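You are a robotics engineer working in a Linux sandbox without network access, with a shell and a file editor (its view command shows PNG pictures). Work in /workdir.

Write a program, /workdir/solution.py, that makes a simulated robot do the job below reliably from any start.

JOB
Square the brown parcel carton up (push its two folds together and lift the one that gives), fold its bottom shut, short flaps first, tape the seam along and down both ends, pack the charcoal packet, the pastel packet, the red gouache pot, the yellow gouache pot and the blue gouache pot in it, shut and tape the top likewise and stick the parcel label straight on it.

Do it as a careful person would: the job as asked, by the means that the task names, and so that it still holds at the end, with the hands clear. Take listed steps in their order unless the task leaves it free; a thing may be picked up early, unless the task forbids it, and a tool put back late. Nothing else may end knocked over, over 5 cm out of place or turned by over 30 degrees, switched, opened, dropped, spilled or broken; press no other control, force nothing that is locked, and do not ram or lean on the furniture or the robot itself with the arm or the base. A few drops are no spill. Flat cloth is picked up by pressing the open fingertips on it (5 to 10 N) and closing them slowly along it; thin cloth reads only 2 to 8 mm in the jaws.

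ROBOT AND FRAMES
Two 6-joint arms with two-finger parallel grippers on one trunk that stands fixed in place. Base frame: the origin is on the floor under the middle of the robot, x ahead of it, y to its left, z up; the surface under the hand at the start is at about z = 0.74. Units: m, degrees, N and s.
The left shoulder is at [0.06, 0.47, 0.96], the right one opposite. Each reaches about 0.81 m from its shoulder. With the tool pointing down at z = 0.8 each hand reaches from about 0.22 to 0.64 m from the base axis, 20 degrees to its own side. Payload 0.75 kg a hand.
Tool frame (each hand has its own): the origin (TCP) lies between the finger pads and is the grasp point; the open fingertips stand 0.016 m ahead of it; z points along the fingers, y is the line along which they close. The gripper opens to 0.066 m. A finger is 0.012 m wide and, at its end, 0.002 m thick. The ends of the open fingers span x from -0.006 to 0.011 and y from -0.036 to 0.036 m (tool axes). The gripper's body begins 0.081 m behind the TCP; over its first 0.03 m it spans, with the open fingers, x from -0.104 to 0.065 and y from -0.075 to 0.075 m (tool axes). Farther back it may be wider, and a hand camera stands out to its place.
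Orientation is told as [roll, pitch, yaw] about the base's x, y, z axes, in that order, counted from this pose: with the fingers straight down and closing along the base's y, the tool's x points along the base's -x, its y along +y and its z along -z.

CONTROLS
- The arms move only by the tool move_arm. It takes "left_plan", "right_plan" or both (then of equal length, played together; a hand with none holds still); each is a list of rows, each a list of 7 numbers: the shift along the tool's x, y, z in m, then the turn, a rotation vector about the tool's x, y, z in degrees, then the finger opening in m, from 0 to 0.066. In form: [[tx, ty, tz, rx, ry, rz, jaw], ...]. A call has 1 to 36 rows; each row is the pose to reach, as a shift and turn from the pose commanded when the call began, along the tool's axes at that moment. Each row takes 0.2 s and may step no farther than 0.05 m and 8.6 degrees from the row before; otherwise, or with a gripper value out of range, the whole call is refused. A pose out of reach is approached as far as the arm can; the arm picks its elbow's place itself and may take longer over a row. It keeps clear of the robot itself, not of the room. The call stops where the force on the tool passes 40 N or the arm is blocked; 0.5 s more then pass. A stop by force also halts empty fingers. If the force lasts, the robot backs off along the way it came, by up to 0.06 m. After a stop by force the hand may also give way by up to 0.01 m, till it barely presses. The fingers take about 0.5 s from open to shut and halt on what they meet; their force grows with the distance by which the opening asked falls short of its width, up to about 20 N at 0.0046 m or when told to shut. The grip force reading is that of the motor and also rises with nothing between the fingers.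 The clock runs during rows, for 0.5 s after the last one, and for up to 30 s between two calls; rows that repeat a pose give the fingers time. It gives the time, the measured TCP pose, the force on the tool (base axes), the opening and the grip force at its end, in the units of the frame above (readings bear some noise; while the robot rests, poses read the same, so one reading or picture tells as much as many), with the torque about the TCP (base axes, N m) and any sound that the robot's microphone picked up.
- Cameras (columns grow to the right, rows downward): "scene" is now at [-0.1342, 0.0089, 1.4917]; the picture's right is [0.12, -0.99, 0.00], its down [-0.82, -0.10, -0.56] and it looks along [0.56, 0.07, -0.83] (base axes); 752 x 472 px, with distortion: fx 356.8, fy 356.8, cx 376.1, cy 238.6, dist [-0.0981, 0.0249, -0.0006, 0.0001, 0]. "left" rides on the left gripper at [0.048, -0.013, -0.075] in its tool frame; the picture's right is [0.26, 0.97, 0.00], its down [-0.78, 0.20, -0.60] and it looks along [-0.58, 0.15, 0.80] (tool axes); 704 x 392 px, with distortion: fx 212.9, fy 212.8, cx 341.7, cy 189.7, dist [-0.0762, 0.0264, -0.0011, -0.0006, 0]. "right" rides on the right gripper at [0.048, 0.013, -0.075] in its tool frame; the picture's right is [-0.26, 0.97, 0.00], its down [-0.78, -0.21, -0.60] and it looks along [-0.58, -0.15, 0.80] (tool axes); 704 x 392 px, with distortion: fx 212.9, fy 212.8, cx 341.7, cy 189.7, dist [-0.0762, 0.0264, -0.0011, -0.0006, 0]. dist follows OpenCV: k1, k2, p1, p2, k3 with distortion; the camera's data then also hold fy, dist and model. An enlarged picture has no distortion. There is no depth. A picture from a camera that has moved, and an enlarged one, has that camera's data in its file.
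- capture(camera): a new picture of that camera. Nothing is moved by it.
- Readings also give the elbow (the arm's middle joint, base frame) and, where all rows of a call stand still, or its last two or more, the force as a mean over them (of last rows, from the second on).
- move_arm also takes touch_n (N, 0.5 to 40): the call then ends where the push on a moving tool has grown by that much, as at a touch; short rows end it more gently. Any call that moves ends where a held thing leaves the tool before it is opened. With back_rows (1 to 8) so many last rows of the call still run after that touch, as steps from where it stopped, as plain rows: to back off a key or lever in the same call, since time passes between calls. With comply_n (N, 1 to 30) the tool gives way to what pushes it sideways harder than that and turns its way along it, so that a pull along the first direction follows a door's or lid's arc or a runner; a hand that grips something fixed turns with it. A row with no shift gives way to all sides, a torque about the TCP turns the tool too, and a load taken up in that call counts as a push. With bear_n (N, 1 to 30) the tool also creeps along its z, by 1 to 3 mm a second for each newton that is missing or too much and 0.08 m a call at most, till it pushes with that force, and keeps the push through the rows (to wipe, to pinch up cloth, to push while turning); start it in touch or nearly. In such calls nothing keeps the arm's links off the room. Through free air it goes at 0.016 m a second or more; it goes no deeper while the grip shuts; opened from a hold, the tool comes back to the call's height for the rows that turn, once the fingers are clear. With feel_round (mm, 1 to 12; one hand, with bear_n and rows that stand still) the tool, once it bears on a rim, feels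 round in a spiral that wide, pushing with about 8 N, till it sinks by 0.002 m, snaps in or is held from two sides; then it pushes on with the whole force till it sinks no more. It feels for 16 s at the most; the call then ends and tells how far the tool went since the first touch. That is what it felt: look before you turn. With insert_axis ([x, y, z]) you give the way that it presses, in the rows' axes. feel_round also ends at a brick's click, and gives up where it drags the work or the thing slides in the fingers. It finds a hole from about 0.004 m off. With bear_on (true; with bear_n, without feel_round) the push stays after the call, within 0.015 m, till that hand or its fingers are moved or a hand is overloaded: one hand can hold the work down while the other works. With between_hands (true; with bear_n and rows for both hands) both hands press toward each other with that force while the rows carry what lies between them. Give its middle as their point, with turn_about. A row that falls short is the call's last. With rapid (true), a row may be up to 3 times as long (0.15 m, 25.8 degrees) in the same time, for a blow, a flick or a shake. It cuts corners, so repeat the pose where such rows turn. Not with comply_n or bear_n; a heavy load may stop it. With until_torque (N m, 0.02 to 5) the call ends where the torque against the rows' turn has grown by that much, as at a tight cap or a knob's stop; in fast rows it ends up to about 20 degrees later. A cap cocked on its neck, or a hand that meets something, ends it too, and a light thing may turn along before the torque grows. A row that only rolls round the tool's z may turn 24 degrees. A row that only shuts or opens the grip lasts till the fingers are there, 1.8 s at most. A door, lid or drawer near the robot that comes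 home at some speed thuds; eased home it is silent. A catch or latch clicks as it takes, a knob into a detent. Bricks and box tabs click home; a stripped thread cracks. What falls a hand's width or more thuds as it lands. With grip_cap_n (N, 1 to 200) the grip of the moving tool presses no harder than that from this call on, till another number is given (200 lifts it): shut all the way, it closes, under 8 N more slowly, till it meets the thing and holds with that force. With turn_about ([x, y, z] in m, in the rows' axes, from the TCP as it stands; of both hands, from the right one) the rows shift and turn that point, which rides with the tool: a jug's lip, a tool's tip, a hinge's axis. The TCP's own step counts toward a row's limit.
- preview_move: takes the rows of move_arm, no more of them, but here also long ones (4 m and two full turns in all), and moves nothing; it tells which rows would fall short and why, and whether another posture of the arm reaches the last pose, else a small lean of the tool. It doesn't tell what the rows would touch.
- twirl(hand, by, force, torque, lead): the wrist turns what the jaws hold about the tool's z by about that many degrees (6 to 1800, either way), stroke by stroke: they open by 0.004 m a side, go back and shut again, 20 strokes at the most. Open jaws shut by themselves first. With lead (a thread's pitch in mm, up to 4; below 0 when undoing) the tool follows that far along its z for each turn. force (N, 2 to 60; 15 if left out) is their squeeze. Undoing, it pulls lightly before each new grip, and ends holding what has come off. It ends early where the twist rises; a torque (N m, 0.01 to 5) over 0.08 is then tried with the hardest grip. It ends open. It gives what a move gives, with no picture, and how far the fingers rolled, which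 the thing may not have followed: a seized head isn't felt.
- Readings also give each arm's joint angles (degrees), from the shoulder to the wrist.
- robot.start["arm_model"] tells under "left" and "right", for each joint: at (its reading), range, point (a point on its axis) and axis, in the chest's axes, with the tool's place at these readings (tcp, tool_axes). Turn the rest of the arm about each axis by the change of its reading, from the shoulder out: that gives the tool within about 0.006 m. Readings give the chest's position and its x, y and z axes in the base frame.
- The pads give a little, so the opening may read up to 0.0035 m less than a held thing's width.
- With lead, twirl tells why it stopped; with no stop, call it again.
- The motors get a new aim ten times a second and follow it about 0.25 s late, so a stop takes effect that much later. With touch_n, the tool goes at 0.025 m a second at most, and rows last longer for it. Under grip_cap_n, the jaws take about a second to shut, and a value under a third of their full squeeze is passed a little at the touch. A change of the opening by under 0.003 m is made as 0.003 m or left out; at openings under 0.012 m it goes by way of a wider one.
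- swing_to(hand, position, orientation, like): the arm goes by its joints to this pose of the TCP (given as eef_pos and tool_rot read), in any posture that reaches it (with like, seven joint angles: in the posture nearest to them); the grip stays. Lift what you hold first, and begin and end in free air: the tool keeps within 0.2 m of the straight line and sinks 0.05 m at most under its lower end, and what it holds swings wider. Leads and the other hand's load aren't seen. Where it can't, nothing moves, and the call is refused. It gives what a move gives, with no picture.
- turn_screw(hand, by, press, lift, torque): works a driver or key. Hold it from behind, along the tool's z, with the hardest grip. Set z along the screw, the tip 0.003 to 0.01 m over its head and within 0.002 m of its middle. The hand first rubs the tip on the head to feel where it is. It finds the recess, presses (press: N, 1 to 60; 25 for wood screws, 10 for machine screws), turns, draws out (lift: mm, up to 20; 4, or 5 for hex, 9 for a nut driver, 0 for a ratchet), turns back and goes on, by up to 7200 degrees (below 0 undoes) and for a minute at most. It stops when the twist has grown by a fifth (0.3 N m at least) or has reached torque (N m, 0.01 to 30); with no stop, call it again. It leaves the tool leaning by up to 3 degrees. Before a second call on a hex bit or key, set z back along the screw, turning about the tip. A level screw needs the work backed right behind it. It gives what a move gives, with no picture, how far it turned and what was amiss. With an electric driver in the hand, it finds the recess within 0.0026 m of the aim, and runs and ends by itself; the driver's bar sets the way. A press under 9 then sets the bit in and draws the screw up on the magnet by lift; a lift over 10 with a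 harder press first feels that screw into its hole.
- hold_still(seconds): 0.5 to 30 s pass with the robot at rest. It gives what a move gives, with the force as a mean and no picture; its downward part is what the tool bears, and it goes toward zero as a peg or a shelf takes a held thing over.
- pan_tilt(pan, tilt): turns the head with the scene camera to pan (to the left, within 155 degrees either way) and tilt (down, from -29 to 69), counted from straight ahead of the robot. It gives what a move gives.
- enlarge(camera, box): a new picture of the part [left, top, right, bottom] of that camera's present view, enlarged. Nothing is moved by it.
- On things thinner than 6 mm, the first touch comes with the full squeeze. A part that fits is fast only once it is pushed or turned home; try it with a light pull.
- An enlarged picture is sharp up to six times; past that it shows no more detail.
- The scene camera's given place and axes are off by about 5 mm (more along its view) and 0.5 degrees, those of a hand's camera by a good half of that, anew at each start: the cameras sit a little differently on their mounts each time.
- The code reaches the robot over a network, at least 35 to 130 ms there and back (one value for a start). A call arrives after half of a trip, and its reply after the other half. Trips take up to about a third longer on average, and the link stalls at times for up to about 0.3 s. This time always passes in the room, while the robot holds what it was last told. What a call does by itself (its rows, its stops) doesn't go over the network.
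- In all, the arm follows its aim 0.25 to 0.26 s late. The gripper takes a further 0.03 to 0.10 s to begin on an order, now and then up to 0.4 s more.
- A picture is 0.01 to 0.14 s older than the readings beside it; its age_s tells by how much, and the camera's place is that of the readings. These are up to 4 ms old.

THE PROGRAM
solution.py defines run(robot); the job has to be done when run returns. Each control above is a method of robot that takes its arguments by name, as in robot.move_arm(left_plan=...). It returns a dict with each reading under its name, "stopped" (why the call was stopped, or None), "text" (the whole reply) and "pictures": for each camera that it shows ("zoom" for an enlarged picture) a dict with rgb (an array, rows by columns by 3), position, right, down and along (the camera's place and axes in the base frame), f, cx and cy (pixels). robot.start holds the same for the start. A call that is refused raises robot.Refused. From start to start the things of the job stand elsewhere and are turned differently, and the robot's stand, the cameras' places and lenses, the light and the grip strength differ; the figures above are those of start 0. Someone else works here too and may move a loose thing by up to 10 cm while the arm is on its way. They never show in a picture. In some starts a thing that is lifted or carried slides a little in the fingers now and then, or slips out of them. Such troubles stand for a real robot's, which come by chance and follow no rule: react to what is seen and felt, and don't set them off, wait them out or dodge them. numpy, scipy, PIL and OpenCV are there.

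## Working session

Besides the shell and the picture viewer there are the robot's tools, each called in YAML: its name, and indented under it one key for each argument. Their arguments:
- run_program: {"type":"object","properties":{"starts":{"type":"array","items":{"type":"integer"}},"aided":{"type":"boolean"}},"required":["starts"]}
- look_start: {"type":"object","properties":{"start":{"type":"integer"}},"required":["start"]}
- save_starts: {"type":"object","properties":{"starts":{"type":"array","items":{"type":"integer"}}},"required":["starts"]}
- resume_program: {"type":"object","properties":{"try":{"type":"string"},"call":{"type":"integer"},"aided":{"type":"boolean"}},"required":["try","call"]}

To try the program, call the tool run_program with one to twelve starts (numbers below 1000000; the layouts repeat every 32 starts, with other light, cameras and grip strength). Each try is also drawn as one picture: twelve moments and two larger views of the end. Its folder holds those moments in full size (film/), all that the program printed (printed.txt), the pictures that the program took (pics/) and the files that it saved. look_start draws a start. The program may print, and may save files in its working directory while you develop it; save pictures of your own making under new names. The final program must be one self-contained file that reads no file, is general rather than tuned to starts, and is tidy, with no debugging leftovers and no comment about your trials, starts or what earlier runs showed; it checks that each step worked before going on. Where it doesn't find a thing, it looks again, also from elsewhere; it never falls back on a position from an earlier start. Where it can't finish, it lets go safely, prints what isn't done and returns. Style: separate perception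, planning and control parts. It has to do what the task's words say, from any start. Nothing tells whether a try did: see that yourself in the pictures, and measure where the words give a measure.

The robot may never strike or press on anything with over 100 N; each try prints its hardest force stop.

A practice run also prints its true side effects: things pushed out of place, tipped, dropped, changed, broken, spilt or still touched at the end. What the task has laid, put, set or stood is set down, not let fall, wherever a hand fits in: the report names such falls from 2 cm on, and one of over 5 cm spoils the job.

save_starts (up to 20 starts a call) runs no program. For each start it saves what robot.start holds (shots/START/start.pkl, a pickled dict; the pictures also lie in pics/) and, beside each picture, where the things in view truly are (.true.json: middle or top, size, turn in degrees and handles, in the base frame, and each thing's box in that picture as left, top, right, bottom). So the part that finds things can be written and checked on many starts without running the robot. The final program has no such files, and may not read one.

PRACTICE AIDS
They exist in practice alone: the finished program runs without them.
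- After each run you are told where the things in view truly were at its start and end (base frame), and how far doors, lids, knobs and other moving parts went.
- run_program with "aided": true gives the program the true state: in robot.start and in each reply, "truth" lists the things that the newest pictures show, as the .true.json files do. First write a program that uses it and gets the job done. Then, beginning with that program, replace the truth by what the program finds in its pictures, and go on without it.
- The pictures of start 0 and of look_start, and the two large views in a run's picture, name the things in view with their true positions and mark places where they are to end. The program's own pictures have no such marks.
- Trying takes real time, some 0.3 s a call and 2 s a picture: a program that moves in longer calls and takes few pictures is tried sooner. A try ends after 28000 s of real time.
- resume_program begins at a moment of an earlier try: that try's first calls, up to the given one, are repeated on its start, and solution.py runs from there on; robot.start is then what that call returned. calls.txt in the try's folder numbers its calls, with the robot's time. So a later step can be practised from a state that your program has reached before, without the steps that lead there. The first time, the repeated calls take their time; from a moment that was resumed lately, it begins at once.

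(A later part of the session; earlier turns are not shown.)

```bash
cd /workdir; cat dev/src/d_plan.py
```

```text
# ======================================================================================
# Planning: hand poses
# ======================================================================================

SIGN = {LEFT: -1, RIGHT: 1}  # the end of the carton's x axis at which each hand works


def pitched(direction, pitch):
    cos, sin = cos_sin(pitch)
    return cos * unit(direction) - sin * Z


def level_jaws(direction, pitch):
    """Tool axes along a level direction, pitched down, closing sideways and with the camera underneath."""
    return tool_axes(pitched(direction, pitch), np.cross(Z, direction))


def with_point_at(point, rotation, local):
    """The tool pose that brings a point of the tool frame to a place."""
    return pose(point - rotation @ local, rotation)


def tip_corners(jaw):
    return FINGERTIP + block((-0.0055, 0.0055), (-jaw / 2 - 0.002, jaw / 2 + 0.002), (0.001,))


def touching(point, normal, rotation, jaw):
    """The fingertips over a point of a surface, with their nearest corner on it."""
    corners = tip_corners(jaw) @ rotation.T
    middle = corners.mean(axis=0)
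    return pose(point - middle - normal * ((corners - middle) @ normal).min(), rotation)


def both(poses_of, *arguments):
    """Paths for both hands, from a function of the hand and one waypoint's arguments."""
    return {hand: [poses_of(hand, *values) for values in zip(*arguments)] for hand in HANDS}


def away(hand, tool):
    """A short way back along the fingers and up, as far as the arm easily reaches."""
    path = [backed(tool, 0.04), raised(backed(tool, 0.04), np.clip(1.0 - tool[2, 3], 0.0, 0.08))]
    return [tool] + [waypoint for waypoint in path if stretch(hand, waypoint) < 0.595]


# Making room --------------------------------------------------------------------------

GUN_ASIDE = np.array([0.345, -0.295])
SQUARING_PLACE = np.array([0.485, 0.02, -90.0])


def outline(xs, ys, count=12):
    return block(np.linspace(*xs, count), np.linspace(*ys, count), (0.0,))


GUN_BULK = (drum(*GUN_ROLL[:2], ROLL_RADIUS, (0.0, 0.056)), block((-0.155, -0.03), (-0.03, 0.0), (0.0, 0.05)),
            block((-0.04, 0.0), (-0.03, 0.035), (0.0, 0.01)),
            np.vstack([drum(*GUN_ROLLER[:2], 0.016, (0.0, 0.058)), block((0.06,), (-0.03, 0.04), (0.0, 0.058))]))


def gun_hold(gun):
    """Straight down on the handle, with the hand's camera toward the roller."""
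    return gun @ pose(GUN_HOLD + GUN_Z * Z, rolled(DOWN, 180))


def drawing_hold(gun):
    """High enough on the handle for the hand's camera to pass over the label feeder."""
    return raised(gun_hold(gun), 0.017)


def gun_aside(room):
    """Where the gun lies least in the way: near the robot, and as far to the right as there is room."""
    def cost(frame):
        gap = room.around(place(frame, np.vstack(GUN_BULK)))
        return np.linalg.norm(frame[:2, 3] - GUN_ASIDE) + 0.0005 * abs(yaw_of(frame)) - 5 * min(gap, 0.012)

    return min((level(GUN_ASIDE[0], y, TABLE_Z, yaw) for y in np.arange(-0.295, -0.2, 0.005) for yaw in (-6, 0, 6)), key=cost)


def squaring_place(room):
    """Where the flat carton, with the fingers beside both its folds, has room."""
    half = FLAT_HALF + CARD
    needed = np.vstack([outline((-half, half), (-0.137, 0.137), 30), outline((-half - 0.03, -half), (-0.045, 0.045)),
                        outline((half, half + 0.045), (-0.025, 0.025))])

    def cost(change):
        x, y, yaw = SQUARING_PLACE + change
        gap = room.around(place(level(x, y, TABLE_Z, yaw), needed))
        return np.linalg.norm(change * [1, 1, 0.004]) - 5 * min(gap, 0.012)

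    changes = block(np.arange(-0.04, 0.021, 0.01), np.arange(-0.05, 0.051, 0.005), (-9, -6, -3, 0, 3, 6, 9))
    x, y, yaw = SQUARING_PLACE + min(changes, key=cost)
    return level(x, y, TABLE_Z, yaw)


def on_flat_carton(hand, flat, height):
    """The open fingertips over the flat carton's walls."""
    rotation = level_jaws(-SIGN[hand] * flat[:3, 0], 65)
    return touching(place(flat, [SIGN[hand] * 0.125, 0.0, 0.008 + height]), Z, rotation, JAW_OPEN)


# Squaring -----------------------------------------------------------------------------

FRONT_CORNER = FINGERTIP + [-0.0055, 0.0, 0.001]
KNIFE_EDGE = FINGERTIP + [0.0, -JAW_OPEN / 2, 0.001]
OVERBEND = 135
FOLD_HEIGHTS = (0.0, 0.002, -0.0015, 0.001, 0.0035)  # the right fold gives only to a push at the level of its crease
SQUEEZES = {LEFT: ((70, 90, 105, 135), (0.012, 0.013, 0.011, 0.006)), RIGHT: ((35, 90, 100), (0.012, 0.007, 0.005))}


def at_fold(hand, flat, angle, squeeze, height):
    """The left fingertips at the left fold, or the right hand's lower fingertip at the right one.

    Up to square the right fold rises round the crease next to it. Beyond, it stays and the left fold rises.
    Unless a squeeze is given, the hand aims as far inside the fold as it takes to move it at that angle.
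    """
    squeeze = np.interp(angle, *SQUEEZES[hand]) if squeeze is None else squeeze
    crease = np.array([LENGTH - FLAT_HALF, 0.0, CARD])
    (cos, sin), (cos_over, sin_over) = cos_sin(min(angle, 90)), cos_sin(max(angle - 90, 0))
    right = crease + WIDTH * np.array([cos, 0.0, sin]) - 0.001 * Z
    left = crease + LENGTH * np.array([-cos_over, 0.0, sin_over])
    left += [np.interp(angle, [30, 90], [0, -CARD]), 0.0, np.interp(angle, [30, 90], [0.001, 0.012])]
    inward = -SIGN[hand] * unit(right - left)
    if hand == LEFT:
        rotation = level_jaws(flat[:3, 0], np.interp(angle, [35, 88, 120], [74, 43, 25]))
        return with_point_at(place(flat, left + squeeze * inward + height * Z), rotation, FRONT_CORNER)
    rotation = tool_axes(pitched(-flat[:3, 0], np.interp(angle, [10, 60, 90, 140], [75, 45, 45, 25])), Z)
    return with_point_at(place(flat, right + squeeze * inward + height * Z), rotation, KNIFE_EDGE)


def off_fold(hand, tool, flat):
    along = flat[:3, 0]
    offsets = (0.03 * (Z - along), 0.15 * Z - 0.05 * along) if hand == LEFT else (0.04 * along, 0.06 * (Z + along))
    return [shifted(tool, offset) for offset in offsets]


# Moving the carton --------------------------------------------------------------------

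FOLDING_PLACE = np.array([0.35, 0.0, -90.0])
BOTTOM_TAPING_PLACE, TOP_TAPING_PLACE = np.array([0.355, -0.07, -38.0]), np.array([0.374, -0.075, -37.0])
TIPPING_PLACE, PACKING_PLACE = np.array([0.40, 0.03, -90.0]), np.array([0.365, 0.05, -90.0])
LABELLING_PLACE = np.array([0.345, 0.02, -105.0])
BOTTOM_UP_Z, UPRIGHT_Z = TABLE_Z + LONG_HINGE + FLAP, TABLE_Z + LID


def standing(spot, height):
    return level(spot[0], spot[1], height, spot[2])


def round_short_flap(hand, carton, angle=90.0, bend=0.0, back=0.0):
    """The jaws round the free edge of a short flap, which is bent outward; the walls are at the given angle."""
    wall = np.array([*cos_sin(angle), 0.0])
    outward = SIGN[hand] * np.cross(wall, Z)
    flap = turn(wall, SIGN[hand] * bend) @ Z
    point = SIGN[hand] * LENGTH / 2 * X + CARD / 2 * outward + 0.04 * wall + SHORT_HINGE * Z + 0.062 * flap
    cos, sin = cos_sin(20)
    return backed(carton @ pose(point, tool_axes(-cos * flap - sin * wall, np.cross(flap, wall))), back)


def standing_up(carton, goal):
    """Frames that take the lying carton to where it stands."""
    lifted = pose([0.45, 0.02, 0.93], goal[:3, :3] @ turn(X, 90))
    return [raised(carton, 0.01), raised(carton, 0.05), lifted, raised(blend(lifted, goal, 0.5), 0.025),
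            raised(goal, 0.03), goal]


@dataclass(frozen=True)
class Hold:
    """Fingertips side by side on the end walls. They grip with their ends or their sides, but not aslant."""
    across: float
    height: float
    pitch: float
    jaw: float
    squeeze: float

    def at(self, hand, carton, gap):
        outward = SIGN[hand] * X
        point = (END + gap) * outward + [0.0, self.across, self.height]
        return carton @ touching(point, outward, level_jaws(-outward, self.pitch), self.jaw)

    def way_to(self, hand, carton):
        """From the side of the hand's shoulder, with the hand's body above the long flaps."""
        if not self.pitch:
            return [raised(self.at(hand, carton, 0.03), 0.1), self.at(hand, carton, 0.02)]
        above = replace(self, height=0.05, pitch=85).at(hand, carton, 0.02)
        nearer = carton[:3, 1] * np.sign((SHOULDER[hand] - carton[:3, 3]) @ carton[:3, 1])
        return [shifted(above, 0.06 * nearer + 0.04 * Z), above, self.at(hand, carton, 0.014)]


TIPPING_HOLD = Hold(-0.05, 0.0, 0, 0.05, 0.011)


def sliding_hold(carton):
    """Amid the end walls, or nearer to the shoulders where the carton stands too far off for that."""
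    height = 0.015 if carton[2, 3] < BOTTOM_UP_Z - 0.01 else -0.025
    holds = [Hold(across, height, 72, JAW_OPEN, 0.009) for across in (0.0, -0.025, -0.05)]
    return next((hold for hold in holds if all(stretch(hand, hold.at(hand, carton, 0.02)) < 0.595 for hand in HANDS)),
                holds[-1])


def sliding(carton, goal):
    return [blend(carton, goal, share) for share in np.linspace(0, 1, 7)]


def tipping(carton):
    """Frames in which the carton is rolled onto its far wall, close above the table."""
    frames = []
    for angle in range(0, 91, 10):
        cos, sin = cos_sin(angle)
        middle = [np.interp(angle, [0, 90], [TIPPING_PLACE[0], 0.48]), TIPPING_PLACE[1], TABLE_Z + 0.02]
        frames.append(pose(middle + ((LONG_HINGE + FLAP) * cos + SIDE * sin) * Z, turn(Z, -90) @ turn(X, -angle)))
    return [raised(carton, 0.02)] + frames + [raised(frames[-1], -0.02)]


# Folding ------------------------------------------------------------------------------

PUSHING_JAW, HOLDING_JAW = 0.04, 0.052
SHORT_OVERBEND = 170
HOLDING_AXES = level_jaws(X - 0.35 * Y, 53)


def on_flap(hinge, inward, angle, rotation, jaw, depth=0.0, radius=0.05):
    """Fingertips on the outer face of a flap that is folded in by an angle, in the carton's frame."""
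    cos, sin = cos_sin(angle)
    normal = sin * Z - cos * inward
    return touching(hinge + radius * (sin * inward + cos * Z) + (CARD / 2 - depth) * normal, normal, rotation, jaw)


def on_short_flap(hand, carton, angle):
    """The hands' cameras face each other, for that is their slimmer side."""
    inward = -SIGN[hand] * X
    rotation = rolled(level_jaws(inward, np.interp(angle, [60, 150], [65, 88])), 180)
    return carton @ on_flap(SHORT_HINGE * Z - (END - CARD / 2) * inward, inward, angle, rotation, PUSHING_JAW)


def on_long_flap(hand, carton, angle, depth=0.0):
    """The left hand has the far flap and reaches it along the seam, so that it can go on to hold both."""
    inward = SIGN[hand] * Y
    hinge = LONG_HINGE * Z - (SIDE - CARD / 2) * inward
    if hand == RIGHT:
        return carton @ on_flap(hinge + np.interp(angle, [55, 90], [-0.02, 0.025]) * X, inward, angle,
                                level_jaws(Y - 0.4 * X, 53), PUSHING_JAW, depth, 0.058)
    rotation = level_jaws(X - np.interp(angle, [-40, 10], [1.1, 0.35]) * Y, np.interp(angle, [-40, 10], [42, 53]))
    return carton @ on_flap(hinge + np.interp(angle, [-40, 10, 55, 90], [0.019, 0.009, 0.009, -0.025]) * X, inward, angle,
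                            rotation, HOLDING_JAW, depth, np.interp(angle, [30, 90], [0.062, 0.044]))


def spreading(hand, carton, angle):
    """The shut fingertips on the inner face of a long flap that is bent outward by an angle.

    Both hands push toward the left end, where the left one can reach the far flap.
    """
    outward = -SIGN[hand] * Y
    along = SIGN[hand] * np.interp(angle, [-22, 0], [0.02, 0]) - 0.05
    return carton @ on_flap(LONG_HINGE * Z + (SIDE - CARD / 2) * outward + along * X, outward, angle,
                            rolled(level_jaws(-SIGN[hand] * X, 66), 180), 0.0, radius=0.06)


def astride_seam(carton, depth):
    """The left fingertips on both long flaps, toward their near end."""
    return carton @ touching(np.array([-0.055, 0.0, LID - depth]), Z, HOLDING_AXES, HOLDING_JAW)


def beside_seam(carton, depth):
    """The left fingertips on the far flap, out of the tape gun's way."""
    return carton @ touching(np.array([-0.02, 0.06, LID - depth]), Z, level_jaws(X - 1.5 * Y, 47), HOLDING_JAW)


# Packing ------------------------------------------------------------------------------

# Where the goods stand, clear of the sweep of the short flaps, and the pitch at which the hand fits in there.
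SLOTS = dict(zip(GOODS, ((-0.0485, 0.0, 82), (0.0485, 0.0, 82), (0.0, 0.05, 66), (0.0, 0.0, 80), (0.0, -0.05, 103))))
SPREAD = 36
CLEAR_OF_FLAPS = UPRIGHT_Z + SHORT_HINGE + FLAP + 0.018


def goods_grip(good, low=False):
    """The hand's pose in the frame of one of the goods. A low grip also takes a pot that lies on its side."""
    height = good.size[2] + 0.001 if len(good.yaws) > 1 else 0.031 if low else 0.042
    return pose(height * Z, level_jaws(X, SLOTS[good][2]))


def within(carton, frame):
    return bool(np.all(np.abs(place(invert(carton), frame[:3, 3])[:2]) < (END, SIDE)))


def goods_hold(good, frame, carton, others):
    """The frame of a thing, turned for a hold that clears the carton's flaps and the other things."""
    def cost(turned):
        tool = turned @ goods_grip(good)
        hand = place(tool, np.vstack(HAND_SOLIDS))
        fingers = place(tool, block((0,), (-0.045, 0.045), (0,)))
        gap = min([np.linalg.norm(fingers[:, :2] - other[:2, 3], axis=1).min() for other in others], default=1)
        in_deck = np.minimum(DECK[:, 0].max() + 0.015 - hand[:, 0], DECK[0, 2] + 0.025 - hand[:, 2]).max()
        in_flaps = place(invert(carton), hand)[:, 0].max() + END + 0.015
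        return abs(yaw_of(turned)) + 4000 * np.maximum([in_deck, in_flaps, 0.045 - gap], 0).sum()

    return min((frame @ level(0, 0, 0, yaw) for yaw in range(0, 360, 10 if len(good.yaws) == 1 else 180)), key=cost)


def into_slot(good, carton):
    """Frames of a thing from over the carton's near flap down to its place; it leans toward the middle."""
    along, across, _ = SLOTS[good]
    floor = -LID + CARD * (2 if along else 1)
    slot = carton @ pose([along, across, floor], turn(Y, -150 * along) @ turn(Z, 90))
    high = carton @ level(-0.06, 0.0, CLEAR_OF_FLAPS - carton[2, 3], 90)
    inside = carton @ pose([along / 3, across / 2, 0.055], invert(carton)[:3, :3] @ slot[:3, :3])
    return [high, inside, shifted(slot, 0.032 * Z - 0.1 * along * carton[:3, 0]), slot]


# Taping -------------------------------------------------------------------------------

# Each waypoint: the roller's place along the seam, its height over the lid, and the rise of the handle.
OVER_FAR_END = (0.115, 0.04, 100)


@dataclass(frozen=True)
class Stroke:
    """The roller comes by some waypoints, is pressed on at the first of the next, rolls along those and leaves.

    Pressing changes a waypoint as given per metre; on the walls that makes up for the gun twisting in the jaws.
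    It goes on by the extra depth once the tape takes. The spots are where the tape shows afterward.
    """
    coming: tuple
    rolling: tuple
    leaving: tuple
    pressing: tuple
    extra: float
    spots: tuple


def wall_spots(end):
    return tuple((end * END, 0, LID - depth) for depth in (0.013, 0.024, 0.035))


def lid_spots(end):
    return tuple((end * along, 0, LID) for along in np.arange(0.006, 0.112, 0.013))


ON_WALL = END - 0.001 + ROLLER_RADIUS
UP_FAR_WALL = Stroke(((0.165, 0.045, 105), (0.168, -0.036, 117)),
                     tuple((ON_WALL, *rest) for rest in ((-0.038, 117), (-0.025, 117), (-0.01, 116), (0.005, 114), (0.03, 110))),
                     (OVER_FAR_END,), (-1, 0.35, 220), 0.008, wall_spots(1))
ALONG_FAR_HALF = Stroke(((0.108, 0.045, 100),),
                        ((0.108, ROLLER_RADIUS, 100), (0.07, ROLLER_RADIUS, 100), (0.008, ROLLER_RADIUS, 97)),
                        ((0.008, 0.035, 97),), (0, -1, 0), 0.004, lid_spots(1))
ALONG_NEAR_HALF = Stroke(((0.018, 0.045, 95),),
                         tuple((x, ROLLER_RADIUS, 93 + 60 * x) for x in (0.018, -0.025, -0.07, -0.122)),
                         ((-0.135, 0.035, 80),), (0, -1, 0), 0.002, lid_spots(-1))
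DOWN_NEAR_WALL = Stroke(((-0.168, 0.045, 55), (-0.168, -0.006, 37)),
                        tuple((-ON_WALL, *rest) for rest in ((-0.014, 34), (-0.005, 34), (-0.02, 34), (-0.034, 34),
                                                             (-0.046, 34), (-0.046, 48))),
                        ((-0.16, -0.03, 52), (-0.165, 0.035, 60)), (1, 0.5, -230), 0.003, wall_spots(-1))
STROKES = (UP_FAR_WALL, ALONG_FAR_HALF, ALONG_NEAR_HALF, DOWN_NEAR_WALL)
FIRM_LAG = 0.0105                 # the roller is held off its wanted place by this much when it presses well
SIDESTEPS = (0.0, 0.012, -0.012)  # across the seam, tried in turn while no tape takes


def behind_far_wall(carton):
    """The way to where the hand's camera looks back at the end wall that the scene camera cannot see."""
    return [carton @ pose(point, level_jaws(-X, 88)) for point in ([0.18, -0.08, LID + 0.055], [0.18, 0.0, LID + 0.008])]


def gun_on(carton, along, height, rise):
    """The gun over the seam; it leans a little toward the shoulder where the arm would be too stretched."""
    cos, sin = cos_sin(rise)
    handle = sin * Z - cos * X
    upright = np.column_stack([-handle, np.cross(Y, handle), -Y])

    def leaning(angle):
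        return carton @ with_point_at(np.array([along, 0.0, LID + height]), turn(X, angle) @ upright, ROLLER)

    leans = [12, 6, 0]
    return leaning(np.interp(EASY_STRETCH, [stretch(RIGHT, leaning(lean) @ gun_grip()) for lean in leans], leans))


def beyond_carton(carton):
    """A gun pose on the way between its resting place and the far end of the seam."""
    return shifted(gun_on(carton, 0.15, 0.02, 105), -0.1 * carton[:3, 1])


def off_carton(carton, gun):
    """Gun poses that take the roller from wherever it is on the carton to over the far end of the seam."""
    along, across, _ = place(invert(carton) @ gun, ROLLER)
    if abs(across) > 0.05:
        return []
    if abs(along) < END:
        return [gun_on(carton, along, 0.05, 95), gun_on(carton, *OVER_FAR_END)]
    waypoints = [(0.168, 0.035, 105)] if along > 0 else [*DOWN_NEAR_WALL.leaving, (0.0, 0.05, 90)]
    return [gun_on(carton, *waypoint) for waypoint in waypoints + [OVER_FAR_END]]


def pivoted(gun, angle):
    """The gun with its handle raised by an angle and its roller end still on the table, from where it would fall flat."""
    nose = pose(np.vstack(GUN_BULK)[:, 0].max() * X)
    return gun @ nose @ pose(np.zeros(3), turn(Y, angle)) @ invert(nose)


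def lifting(gun):
    """Hand poses along which the lying gun swings down in the jaws, till it hangs free."""
    swinging = [pivoted(gun, angle) @ gun_grip(angle, 0.0) for angle in np.linspace(0, GUN_HANG, 5)[1:]]
    return swinging + [raised(swinging[-1], 0.035)]


def laying_down(gun, hang, slide):
    """Hand poses from where the hanging gun's roller end meets the table, to where the gun lies as given."""
    return [pivoted(gun, 36 * share) @ gun_grip(hang * share, slide) for share in np.linspace(1, 0, 4)]


def way_to_seam(gun, carton):
    """Gun poses from where it hangs over its resting place to beside the far end of the seam."""
    high = raised(pivoted(gun, GUN_HANG), 0.1)
    return [high] + swung(high, beyond_carton(carton))


def swung(first, second, count=8):
    """Gun poses from one to the other, with the roller on a straight line."""
    middle = pose(ROLLER)
    return [blend(first @ middle, second @ middle, share) @ invert(middle) for share in np.linspace(0, 1, count + 1)[1:]]


# Labelling ----------------------------------------------------------------------------

def pinch_on(label, along, height):
    """The frame of the label's held end, which is bent up so that the hand clears what the label lies on."""
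    return label @ pose([LABEL_LENGTH / 2 - LABEL_FREE + along, 0.0, height], turn(Y, LABEL_BEND))


def to_label(label):
    return [pinch_on(label, *offset) @ label_grip() for offset in ((-0.015, 0.08), (-0.028, 0.02), (-0.028, 0), (0, 0))]


def peeling(label):
    return [pinch_on(label, *offset) @ label_grip() for offset in ((0.005, 0.025), (0.02, 0.055), (0.035, 0.085), (0.04, 0.15))]


def label_place(carton):
    """Amid the far long flap, with the free end toward the left hand."""
    return carton @ level(0.005, SIDE / 2 - 0.001, LID, 180)


def laying(spot):
    """Frames of the held end, from where the free end meets the carton till the label lies on it."""
    chords = ((LABEL_BEND + LABEL_DROOP, 1.0), (45, 0.995), (35, 0.985), (25, 0.98), (15, 0.98))
    return [pinch_on(spot, LABEL_FREE * (1 - share * cos_sin(angle)[0]), LABEL_FREE * share * cos_sin(angle)[1])
            for angle, share in chords]


def off_label(tool, label):
    return [shifted(tool, label[:3, :3] @ offset) for offset in ([-0.012, 0, -0.006], [-0.035, 0, -0.004], [-0.05, 0, 0.08])]


def on_label(label, along, depth, jaw):
    """The left fingertips on the label."""
    return label @ touching(np.array([along, 0.0, -depth]), Z, level_jaws(-X, 60), jaw)


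def dabbing(label, jaw):
    """Pairs of hand poses over and on the label, all along it; rubbing would drag the light carton along."""
    return [[on_label(label, along, depth, jaw) for depth in (-0.01, 0.005)] for along in np.linspace(0.048, -0.048, 5)]
```

```bash
cd /workdir; sed -n 306,378p dev/src/e_job.py
```

```text
                return
            frames = sliding(self.carton.frame, goal)
            if max(self.carton.short) < 45:
                self.carry_by_flaps([raised(frame, 0.003) for frame in frames] + [goal])
            else:
                self.carry_by_walls(sliding_hold(frames[0]), frames)
            self.carton = replace(self.carton, frame=goal)
        raise Trouble("the carton cannot be brought into place")

    def tip_over(self):
        if isinstance(self.carton, Carton):
            self.bring_carton(TIPPING_PLACE, 0.02, 8)
            frames = tipping(self.carton.frame)
            self.carry_by_walls(TIPPING_HOLD, frames)
            self.look_at_carton(Tube(*frames[-1][:2, 3], yaw_of(frames[-1]), 90, shut=True))
        if isinstance(self.carton, Carton):
            raise Trouble("the carton is still standing")

    # Folding --------------------------------------------------------------------------

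    def seal(self, folding_place, taping_place):
        """Folds the upper flaps shut and tapes them."""
        if max(self.carton.long) > 30:
            self.look_at_carton(*self.carton.sprung())
        if max(self.carton.long) < 30:
            self.spread_long_flaps(folding_place)
            self.fold_short_flaps(folding_place)
            self.untaped = list(STROKES)
        self.park()
        self.settle_gun()
        self.bring_carton(taping_place, 0.012, 5)
        self.fold_long_flaps()
        self.take_gun()
        self.tape()
        self.withdraw()
        self.inspect_tape()

    def fold_short_flaps(self, spot):
        """Bends the short flaps in well beyond level, for them to stay about level."""
        self.bring_carton(spot, 0.03, 12)
        arms, carton = self.arms, self.carton.frame

        def pushing(first, last, count):
            return both(on_short_flap, [carton] * count, np.linspace(first, last, count))

        above = {hand: raised(on_short_flap(hand, carton, -20), 0.06) for hand in HANDS}
        self.go_to_carton({hand: PUSHING_JAW for hand in HANDS},
                          {hand: [above[hand]] + path for hand, path in pushing(-20, SHORT_OVERBEND, 20).items()})
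        arms.follow(pushing(-20, 130, 16), step=0.015)
        self.carton = replace(self.carton, short=(90, 90))
        show(arms, 'short1')
        caught = max(arms.lag(hand)[2] for hand in HANDS) > 0.022
        if not caught:
            arms.follow(pushing(130, SHORT_OVERBEND, 5), step=0.015)
            show(arms, 'short')
            arms.wait(10 + 10 * min(self.failures, 2))
        arms.follow(pushing(130 if caught else SHORT_OVERBEND, 60, 6))
        arms.follow({hand: raised(arms.wanted(hand), 0.06) for hand in HANDS})
        if caught:
            raise Trouble("a short flap does not fold in")

    def spread_long_flaps(self, spot):
        """Bends the long flaps outward, to make room for the hands between them."""
        self.bring_carton(spot, 0.03, 12)
        if max(self.carton.long) < -12:
            return
        arms, carton = self.arms, self.carton.frame
        outward = np.linspace(-22, 72, 12)
        paths = both(spreading, [raised(carton, 0.05)] + [carton] * 12, np.r_[outward[0], outward])
        self.go_to_carton({hand: 0.0 for hand in HANDS}, paths)
        arms.follow(paths, step=0.015)
        show(arms, 'spread')
        arms.follow(both(spreading, [carton] * 3 + [raised(carton, 0.05)], [50, 30, 10, 0]))
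```

```bash
cd /workdir; cat dev/src/b_control.py
```

```text
# ======================================================================================
# Control: arm model
# ======================================================================================

SHOULDER = {LEFT: np.array([0.06, 0.47, 0.96]), RIGHT: np.array([0.06, -0.47, 0.96])}
MIRROR = {LEFT: -1, RIGHT: 1}
UPPER_ARM, FOREARM, HAND = np.array([0.06, 0.0, 0.3]), 0.3, 0.2
EASY_STRETCH = 0.574
JOINT_LOW = np.array([-174, -103, 3, -174, -104, -174])
JOINT_HIGH = np.array([174, 69, 177, 174, 125, 174])
FLANGE = np.column_stack([-Z, Y, X])
PARK_JOINTS = np.array([0.0, -22.0, 112.0, 0.0, 90.0, 0.0])


def chain(hand, joints):
    """The tool pose, and a point on and the direction of each joint's axis."""
    side, shoulder = MIRROR[hand], SHOULDER[hand]
    waist = turn(Z, side * joints[0])
    upper = waist @ turn(Y, joints[1])
    elbow = shoulder + upper @ UPPER_ARM
    fore = upper @ turn(Y, joints[2] - 90)
    wrist = elbow + FOREARM * fore[:, 0]
    twisted = fore @ turn(X, side * joints[3])
    bent = twisted @ turn(Y, joints[4])
    flange = bent @ turn(X, side * joints[5])
    points = np.array([shoulder, shoulder, elbow, elbow, wrist, wrist])
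    axes = np.array([side * Z, waist[:, 1], waist[:, 1], side * fore[:, 0], twisted[:, 1], side * bent[:, 0]])
    return pose(wrist + HAND * flange[:, 0], flange @ FLANGE), points, axes


def tool_at(hand, joints):
    return chain(hand, joints)[0]


def corrected(hand, tool, joints, offset):
    """The true pose of a tool whose joint readings are off by the given angles."""
    return tool_at(hand, joints + offset) @ invert(tool_at(hand, joints)) @ tool


def stretch(hand, tool):
    """The distance from the shoulder to the wrist."""
    return np.linalg.norm(backed(tool, HAND)[:3, 3] - SHOULDER[hand])


def postures(hand, tool):
    """The elbow-up joint angles within range that reach a tool pose."""
    side = MIRROR[hand]
    wrist = tool[:3, 3] - HAND * tool[:3, 2] - SHOULDER[hand]
    out, span, upper = np.hypot(*wrist[:2]), np.linalg.norm(wrist), np.linalg.norm(UPPER_ARM)
    cosine = (upper ** 2 + span ** 2 - FOREARM ** 2) / (2 * upper * span)
    if abs(cosine) > 1:
        return []
    waist = np.degrees(np.arctan2(wrist[1], wrist[0]))
    rise = np.arctan2(wrist[2], out) + np.arccos(cosine)
    shoulder = np.degrees(np.arctan2(UPPER_ARM[2], UPPER_ARM[0]) - rise)
    droop = -np.degrees(np.arctan2(wrist[2] - upper * np.sin(rise), out - upper * np.cos(rise)))
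    local = (turn(Z, waist) @ turn(Y, droop)).T @ tool[:3, :3] @ FLANGE.T
    roll = np.degrees(np.arctan2(local[1, 0], -local[2, 0]))
    bend = np.degrees(np.arccos(np.clip(local[0, 0], -1, 1)))
    rest = (turn(X, roll) @ turn(Y, bend)).T @ local
    twist = np.degrees(np.arctan2(rest[2, 1], rest[1, 1]))
    arm = [side * waist, shoulder, droop - shoulder + 90]
    found = [np.array(arm + [side * wrap(roll + flip), sign * bend, side * wrap(twist + flip)])
             for flip, sign in ((0, 1), (180, -1))]
    return [joints for joints in found if (joints >= JOINT_LOW).all() and (joints <= JOINT_HIGH).all()]


def nearest_posture(hand, tool, like):
    return min(postures(hand, tool), key=lambda joints: np.abs(joints - like).sum(), default=None)


def subdivide(paths, step, angle):
    """Waypoint lists of equal length, cut into equally many small steps."""
    fine = {hand: [] for hand in paths}
    for index in range(1, len(next(iter(paths.values())))):
        gaps = np.array([apart(path[index - 1], path[index]) for path in paths.values()])
        count = max(1, int(np.ceil((gaps / [step, angle]).max() - 1e-6)))
        for hand, path in paths.items():
            fine[hand] += [blend(path[index - 1], path[index], (i + 1) / count) for i in range(count)]
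    return fine


def worst_jump(hand, joints, path):
    """The largest joint step while following a path from a posture."""
    worst = 0.0
    for tool in subdivide({hand: [path[0]] + list(path)}, 0.02, 5)[hand]:
        following = nearest_posture(hand, tool, joints)
        if following is None:
            return np.inf
        worst, joints = max(worst, np.abs(following - joints).max()), following
    return worst


def posture_for(hand, path, like):
    """Joint angles at the start of a path from which all of it can be followed, or None."""
    rated = [(max(worst_jump(hand, joints, path), 15) + 0.01 * np.abs(joints - like).sum(), joints)
             for joints in postures(hand, path[0])]
    return min((item for item in rated if item[0] < 50), key=lambda item: item[0], default=(0, None))[1]


def joint_steps(first, stations, angle=7):
    """Postures a few degrees apart on straight lines through the stations."""
    steps = []
    for begin, goal in zip([first] + list(stations), stations):
        count = max(1, int(np.ceil(np.abs(goal - begin).max() / angle)))
        steps += list(np.linspace(begin, goal, count + 1)[1:])
    return steps


def parked(joints):
    """The parked arm with about the same wrist angles."""
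    return np.r_[PARK_JOINTS[:3], joints[3], np.copysign(np.clip(abs(joints[4]), 20, 90), joints[4]), joints[5]]


def stays_high(hand, first, second):
    """Whether the fingertips stay about as high on the way as at its lower end, or above all things."""
    tips = np.array([tool_at(hand, joints)[:3, 3] for joints in np.linspace(first, second, 13)])
    floor = np.where(np.abs(tips[:, 1]) > 0.3, 0.93, 1.05)
    return bool((tips[:, 2] > np.minimum(floor, min(tips[0, 2], tips[-1, 2]) - 0.01)).all())


def way_between(hand, first, second):
    """Stations from one posture to another. The wrist bends through straight only in the parked arm."""
    if first[4] * second[4] > 0:
        direct = stays_high(hand, first, second) and np.abs(second - first)[3:].max() < 100
        return [second] if direct else [parked(first), parked(second), second]
    before = np.r_[PARK_JOINTS[:3], (first[3] + second[3]) / 2, np.copysign(20, first[4]), (first[5] + second[5]) / 2]
    return [parked(first), before, before * [1, 1, 1, 1, -1, 1], parked(second), second]


def sag_and_friction(hand, joints, load):
    """By how much each soft joint sinks under gravity, and trails behind when it turns."""
    tool, points, axes = chain(hand, joints)
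    shoulder, elbow, wrist = points[::2]

    def lever(point):
        return -np.cross(axes, point - points)[:, 2]

    torque = (0.8 * lever((shoulder + elbow) / 2) * [1, 1, 0, 0, 0, 0]
              + 0.7 * lever((elbow + wrist) / 2) * [1, 1, 1, 0, 0, 0]
              + lever(0.55 * wrist + 0.45 * tool[:3, 3]) + load[0] * lever(place(tool, load[1])))
    sag = torque * [0, -1.56, -0.57, -4.76, -2.75, 0] + [0, -0.13, -0.15, 0, 0, 0]
    return sag, np.abs(torque) * [0, 0.46, 0.61, 0, 0, 0] + [0.17, 0.64, 0.18, 0.17, 0.25, 0.17]


# ======================================================================================
# Control: moving the arms
# ======================================================================================

NO_LOAD = (0.0, np.zeros(3))
MAX_ROWS, ROW_STEP, ROW_ANGLE = 36, 0.048, 8.3


@dataclass
class Aim:
    """Where a hand is meant to be, and the command that brings its soft joints there."""
    wanted: np.ndarray
    joints: np.ndarray
    command: np.ndarray
    drag: np.ndarray = field(default_factory=lambda: np.zeros(6))


class Arms:
    """Moves the hands along wanted poses, making up for the joints' sag and friction."""

    def __init__(self, robot):
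        self.robot = robot
        self.reading = robot.start
        self.sounds = []
        self.busy = set()
        self.adrift = set()  # hands whose commanded pose is known only roughly
        self.load = {hand: NO_LOAD for hand in HANDS}
        self.offset = {hand: np.zeros(6) for hand in HANDS}
        self.trim = {hand: np.zeros(6) for hand in HANDS}
        self.jaw = {hand: min(self.width(hand), JAW_OPEN) for hand in HANDS}
        self.aim = {hand: self._aim_here(hand) for hand in HANDS}

    def call(self, name, **arguments):
        try:
            reply = getattr(self.robot, name)(**arguments)
        except self.robot.Refused as refusal:
            raise Trouble(f"{name} was refused: {refusal}") from refusal
        if "left_eef_pos" in reply:
            self.reading = reply
        self.sounds += [sound.strip() for sound in str(reply.get("heard") or "").split(",") if sound]
        return reply

    def told(self, hand):
        """The tool pose and the joint angles as the motors read them."""
        rotation = Rotation.from_euler("xyz", self.reading[hand + "_tool_rot"], degrees=True)
        return (pose(self.reading[hand + "_eef_pos"], rotation.as_matrix() @ DOWN),
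                np.delete(self.reading[hand + "_joint angles"], 2))

    def measured(self, hand):
        return corrected(hand, *self.told(hand), self.offset[hand])

    def joints(self, hand):
        return self.told(hand)[1] + self.offset[hand]

    def width(self, hand):
        return self.reading[hand + "_grip_width"]

    def force(self, hand):
        """The force on the tool; the joints' friction shows in it too."""
        return np.array(self.reading[hand + "_wrist_force"])

    def wanted(self, hand):
        return self.aim[hand].wanted

    def lag(self, hand):
        """How far the hand is held off its wanted place; it grows with the force of a contact."""
        return self.measured(hand)[:3, 3] - self.wanted(hand)[:3, 3]

    def set_offset(self, hand, offset):
        """Takes on new errors of the joint readings; the hand stays where it is."""
        aim = self.aim[hand]
        aim.joints = aim.joints + offset - self.offset[hand]
        aim.wanted, self.offset[hand] = tool_at(hand, aim.joints), offset

    def free_hands(self):
        """The hands that hold nothing and are up in the air."""
        return [hand for hand in HANDS if hand not in self.busy and self.wanted(hand)[2, 3] > TABLE_Z + 0.07]

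    def _aim_here(self, hand):
        here = self.measured(hand)
        joints = nearest_posture(hand, here, self.joints(hand))
        return Aim(here, self.joints(hand) if joints is None else joints, self.told(hand)[0])

    def _aim_next(self, hand, last, joints, wanted):
        drag = np.clip(last.drag + (joints - last.joints) / 0.12, -1, 1)
        sag, friction = sag_and_friction(hand, joints, self.load[hand])
        command = tool_at(hand, joints - self.offset[hand] + sag + friction * drag + self.trim[hand])
        return Aim(wanted, joints, command, drag)

    def _aims_along(self, hand, path):
        aims = [self.aim[hand]]
        for wanted in path:
            joints = nearest_posture(hand, wanted, aims[-1].joints)
            if joints is None or np.abs(joints - aims[-1].joints).max() > 100:
                raise Trouble(f"the {hand} hand cannot reach {wanted[:3, 3].round(2)}")
            aims.append(self._aim_next(hand, aims[-1], joints, wanted))
        return aims

    def _send(self, aims, options):
        """Plays lists of aims, the first of each being the present one. False after a stop."""
        commands = subdivide({hand: [aim.command for aim in aims[hand]] for hand in aims}, ROW_STEP, ROW_ANGLE)
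        origins = {hand: aims[hand][0].command for hand in aims}
        count = len(next(iter(commands.values())))
        for part in np.array_split(np.arange(count), -(-count // MAX_ROWS)):
            plans = {}
            for hand in aims:
                plans[hand + "_plan"] = self._rows(hand, [invert(origins[hand]) @ commands[hand][index] for index in part])
                origins[hand] = commands[hand][part[-1]]
            idle = {hand: self.told(hand)[0] for hand in HANDS if hand not in aims}
            reply = self.call("move_arm", **plans, **options)
            if reply["stopped"] or any("out of reach" in key for key in reply):
                self.adrift.update(aims)
                self.aim.update({hand: self._aim_here(hand) for hand in aims})
                if reply["stopped"]:
                    self._restore(idle)
                if "left the tool" in (reply["stopped"] or ""):
                    raise Slipped("something has slipped out of the jaws")
                return False
        self.aim.update({hand: aims[hand][-1] for hand in aims})
        return True

    def _restore(self, idle):
        """A stop also turns the command of a resting hand into its measured pose; this gives the old one again."""
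        for hand, tool in idle.items():
            self.adrift.add(hand)
            steps = subdivide({hand: [np.eye(4), invert(tool) @ self.aim[hand].command]}, ROW_STEP, ROW_ANGLE)[hand]
            self.call("move_arm", **{hand + "_plan": self._rows(hand, steps)})

    def _rows(self, hand, changes):
        return [[*change[:3, 3].tolist(), *turn_vector(change[:3, :3]).tolist(), float(self.jaw[hand])]
                for change in changes]

    def move(self, paths, step=0.025, angle=5.5, jaws=None, hold=0, **options):
        """Moves hands together through their waypoints. False if a force stopped them."""
        paths = {hand: [path] if isinstance(path, np.ndarray) else list(path) for hand, path in paths.items()}
        count = max(map(len, paths.values()), default=1)
        for hand, opening in (jaws or {}).items():
            self.jaw[hand] = opening
            paths.setdefault(hand, [self.wanted(hand)] * count)
        fine = subdivide({hand: [self.wanted(hand)] + path for hand, path in paths.items()}, step, angle)
        return self._send({hand: self._aims_along(hand, path + path[-1:] * hold) for hand, path in fine.items()},
                          options)

    def follow(self, paths, tries=3, despite_slip=False, **options):
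        """As move, but after a stop it goes on from the nearest part of the paths."""
        paths = {hand: [path] if isinstance(path, np.ndarray) else list(path) for hand, path in paths.items()}
        paths = subdivide({hand: [self.wanted(hand)] + path for hand, path in paths.items()},
                          options.get("step", 0.025), options.get("angle", 5.5))
        for _ in range(tries):
            try:
                if self.move(paths, **options):
                    return
            except Slipped:
                if not despite_slip:
                    raise
            gaps = sum(np.array([apart(self.measured(hand), tool) for tool in path]) @ [1, 0.003]
                       for hand, path in paths.items())
            paths = {hand: path[int(np.argmin(gaps)):] for hand, path in paths.items()}
        raise Trouble("something is in the way of the hands")

    def grip(self, jaws, force=None):
        options = {} if force is None else {"grip_cap_n": force}
        self.move({}, jaws=jaws, hold=3 if force is None else 7, **options)

    def wait(self, seconds):
        self.call("hold_still", seconds=seconds)

    def synchronise(self, hand):
        """Gives an absolute command near where the hand is, for the relative moves to count from."""
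        joints = self.aim[hand].joints
        aim = self._aim_next(hand, self.aim[hand], joints, tool_at(hand, joints))
        angles = Rotation.from_matrix(aim.command[:3, :3] @ DOWN).as_euler("xyz", degrees=True)
        self.call("swing_to", hand=hand, position=aim.command[:3, 3].tolist(), orientation=angles.tolist(),
                  like=np.insert(joints, 2, 0).tolist())
        self.aim[hand] = aim
        self.adrift.discard(hand)

    def anchor(self, hand):
        """Synchronises a hand that is in free air, if there is cause for it and its posture allows."""
        if hand in self.adrift or np.linalg.norm(self.lag(hand)) > 0.009:
            with suppress(Trouble):
                self.synchronise(hand)

    def glide(self, hand, stations):
        """Goes by the joints through the given postures, in free air."""
        self.trim[hand] = np.zeros(6)
        for _ in range(3):
            aims = [self.aim[hand]]
            for joints in joint_steps(aims[0].joints, stations):
                aims.append(self._aim_next(hand, aims[-1], joints, tool_at(hand, joints)))
            if self._send({hand: aims}, {}):
                return self.anchor(hand)
            steps = np.array([aim.joints for aim in aims])
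            stations = steps[np.abs(steps - self.aim[hand].joints).sum(axis=1).argmin():]
        raise Trouble(f"the {hand} arm is blocked")

    def park(self, hand):
        """Takes a hand that is clear of things out of the camera's view."""
        joints = self.aim[hand].joints
        if not self.parked(hand):
            self.glide(hand, [parked(joints)])

    def parked(self, *hands):
        return any(np.abs(self.aim[hand].joints[:3] - PARK_JOINTS[:3]).max() < 5 for hand in hands)

    def travel(self, hand, path):
        """Goes to the start of a path in a posture that suits all of it."""
        now = self.aim[hand].joints
        joints = posture_for(hand, path, now)
        if joints is None:
            raise Trouble(f"the {hand} hand has no posture for {path[0][:3, 3].round(2)}")
        self.glide(hand, way_between(hand, now, joints))

    def take_up_lag(self, *hands):
        """From the next move on, makes up for what the hands now lag by in free air."""
        for hand in hands:
            joints = nearest_posture(hand, self.measured(hand), self.aim[hand].joints)
            if joints is not None:
                self.trim[hand] = np.clip(self.trim[hand] + self.aim[hand].joints - joints, -3, 3)

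    def feel_down(self, hand, depth=0.012):
        """Lowers a hand by small steps until it rests on something. False if it meets nothing."""
        for _ in range(int(depth / 0.002) + 1):
            before = self.measured(hand)[2, 3]
            if not self.move({hand: raised(self.wanted(hand), -0.002)}, hold=1):
                return False
            if before - self.measured(hand)[2, 3] < 0.0005 and self.lag(hand)[2] > 0.002:
                return True
        return False
```

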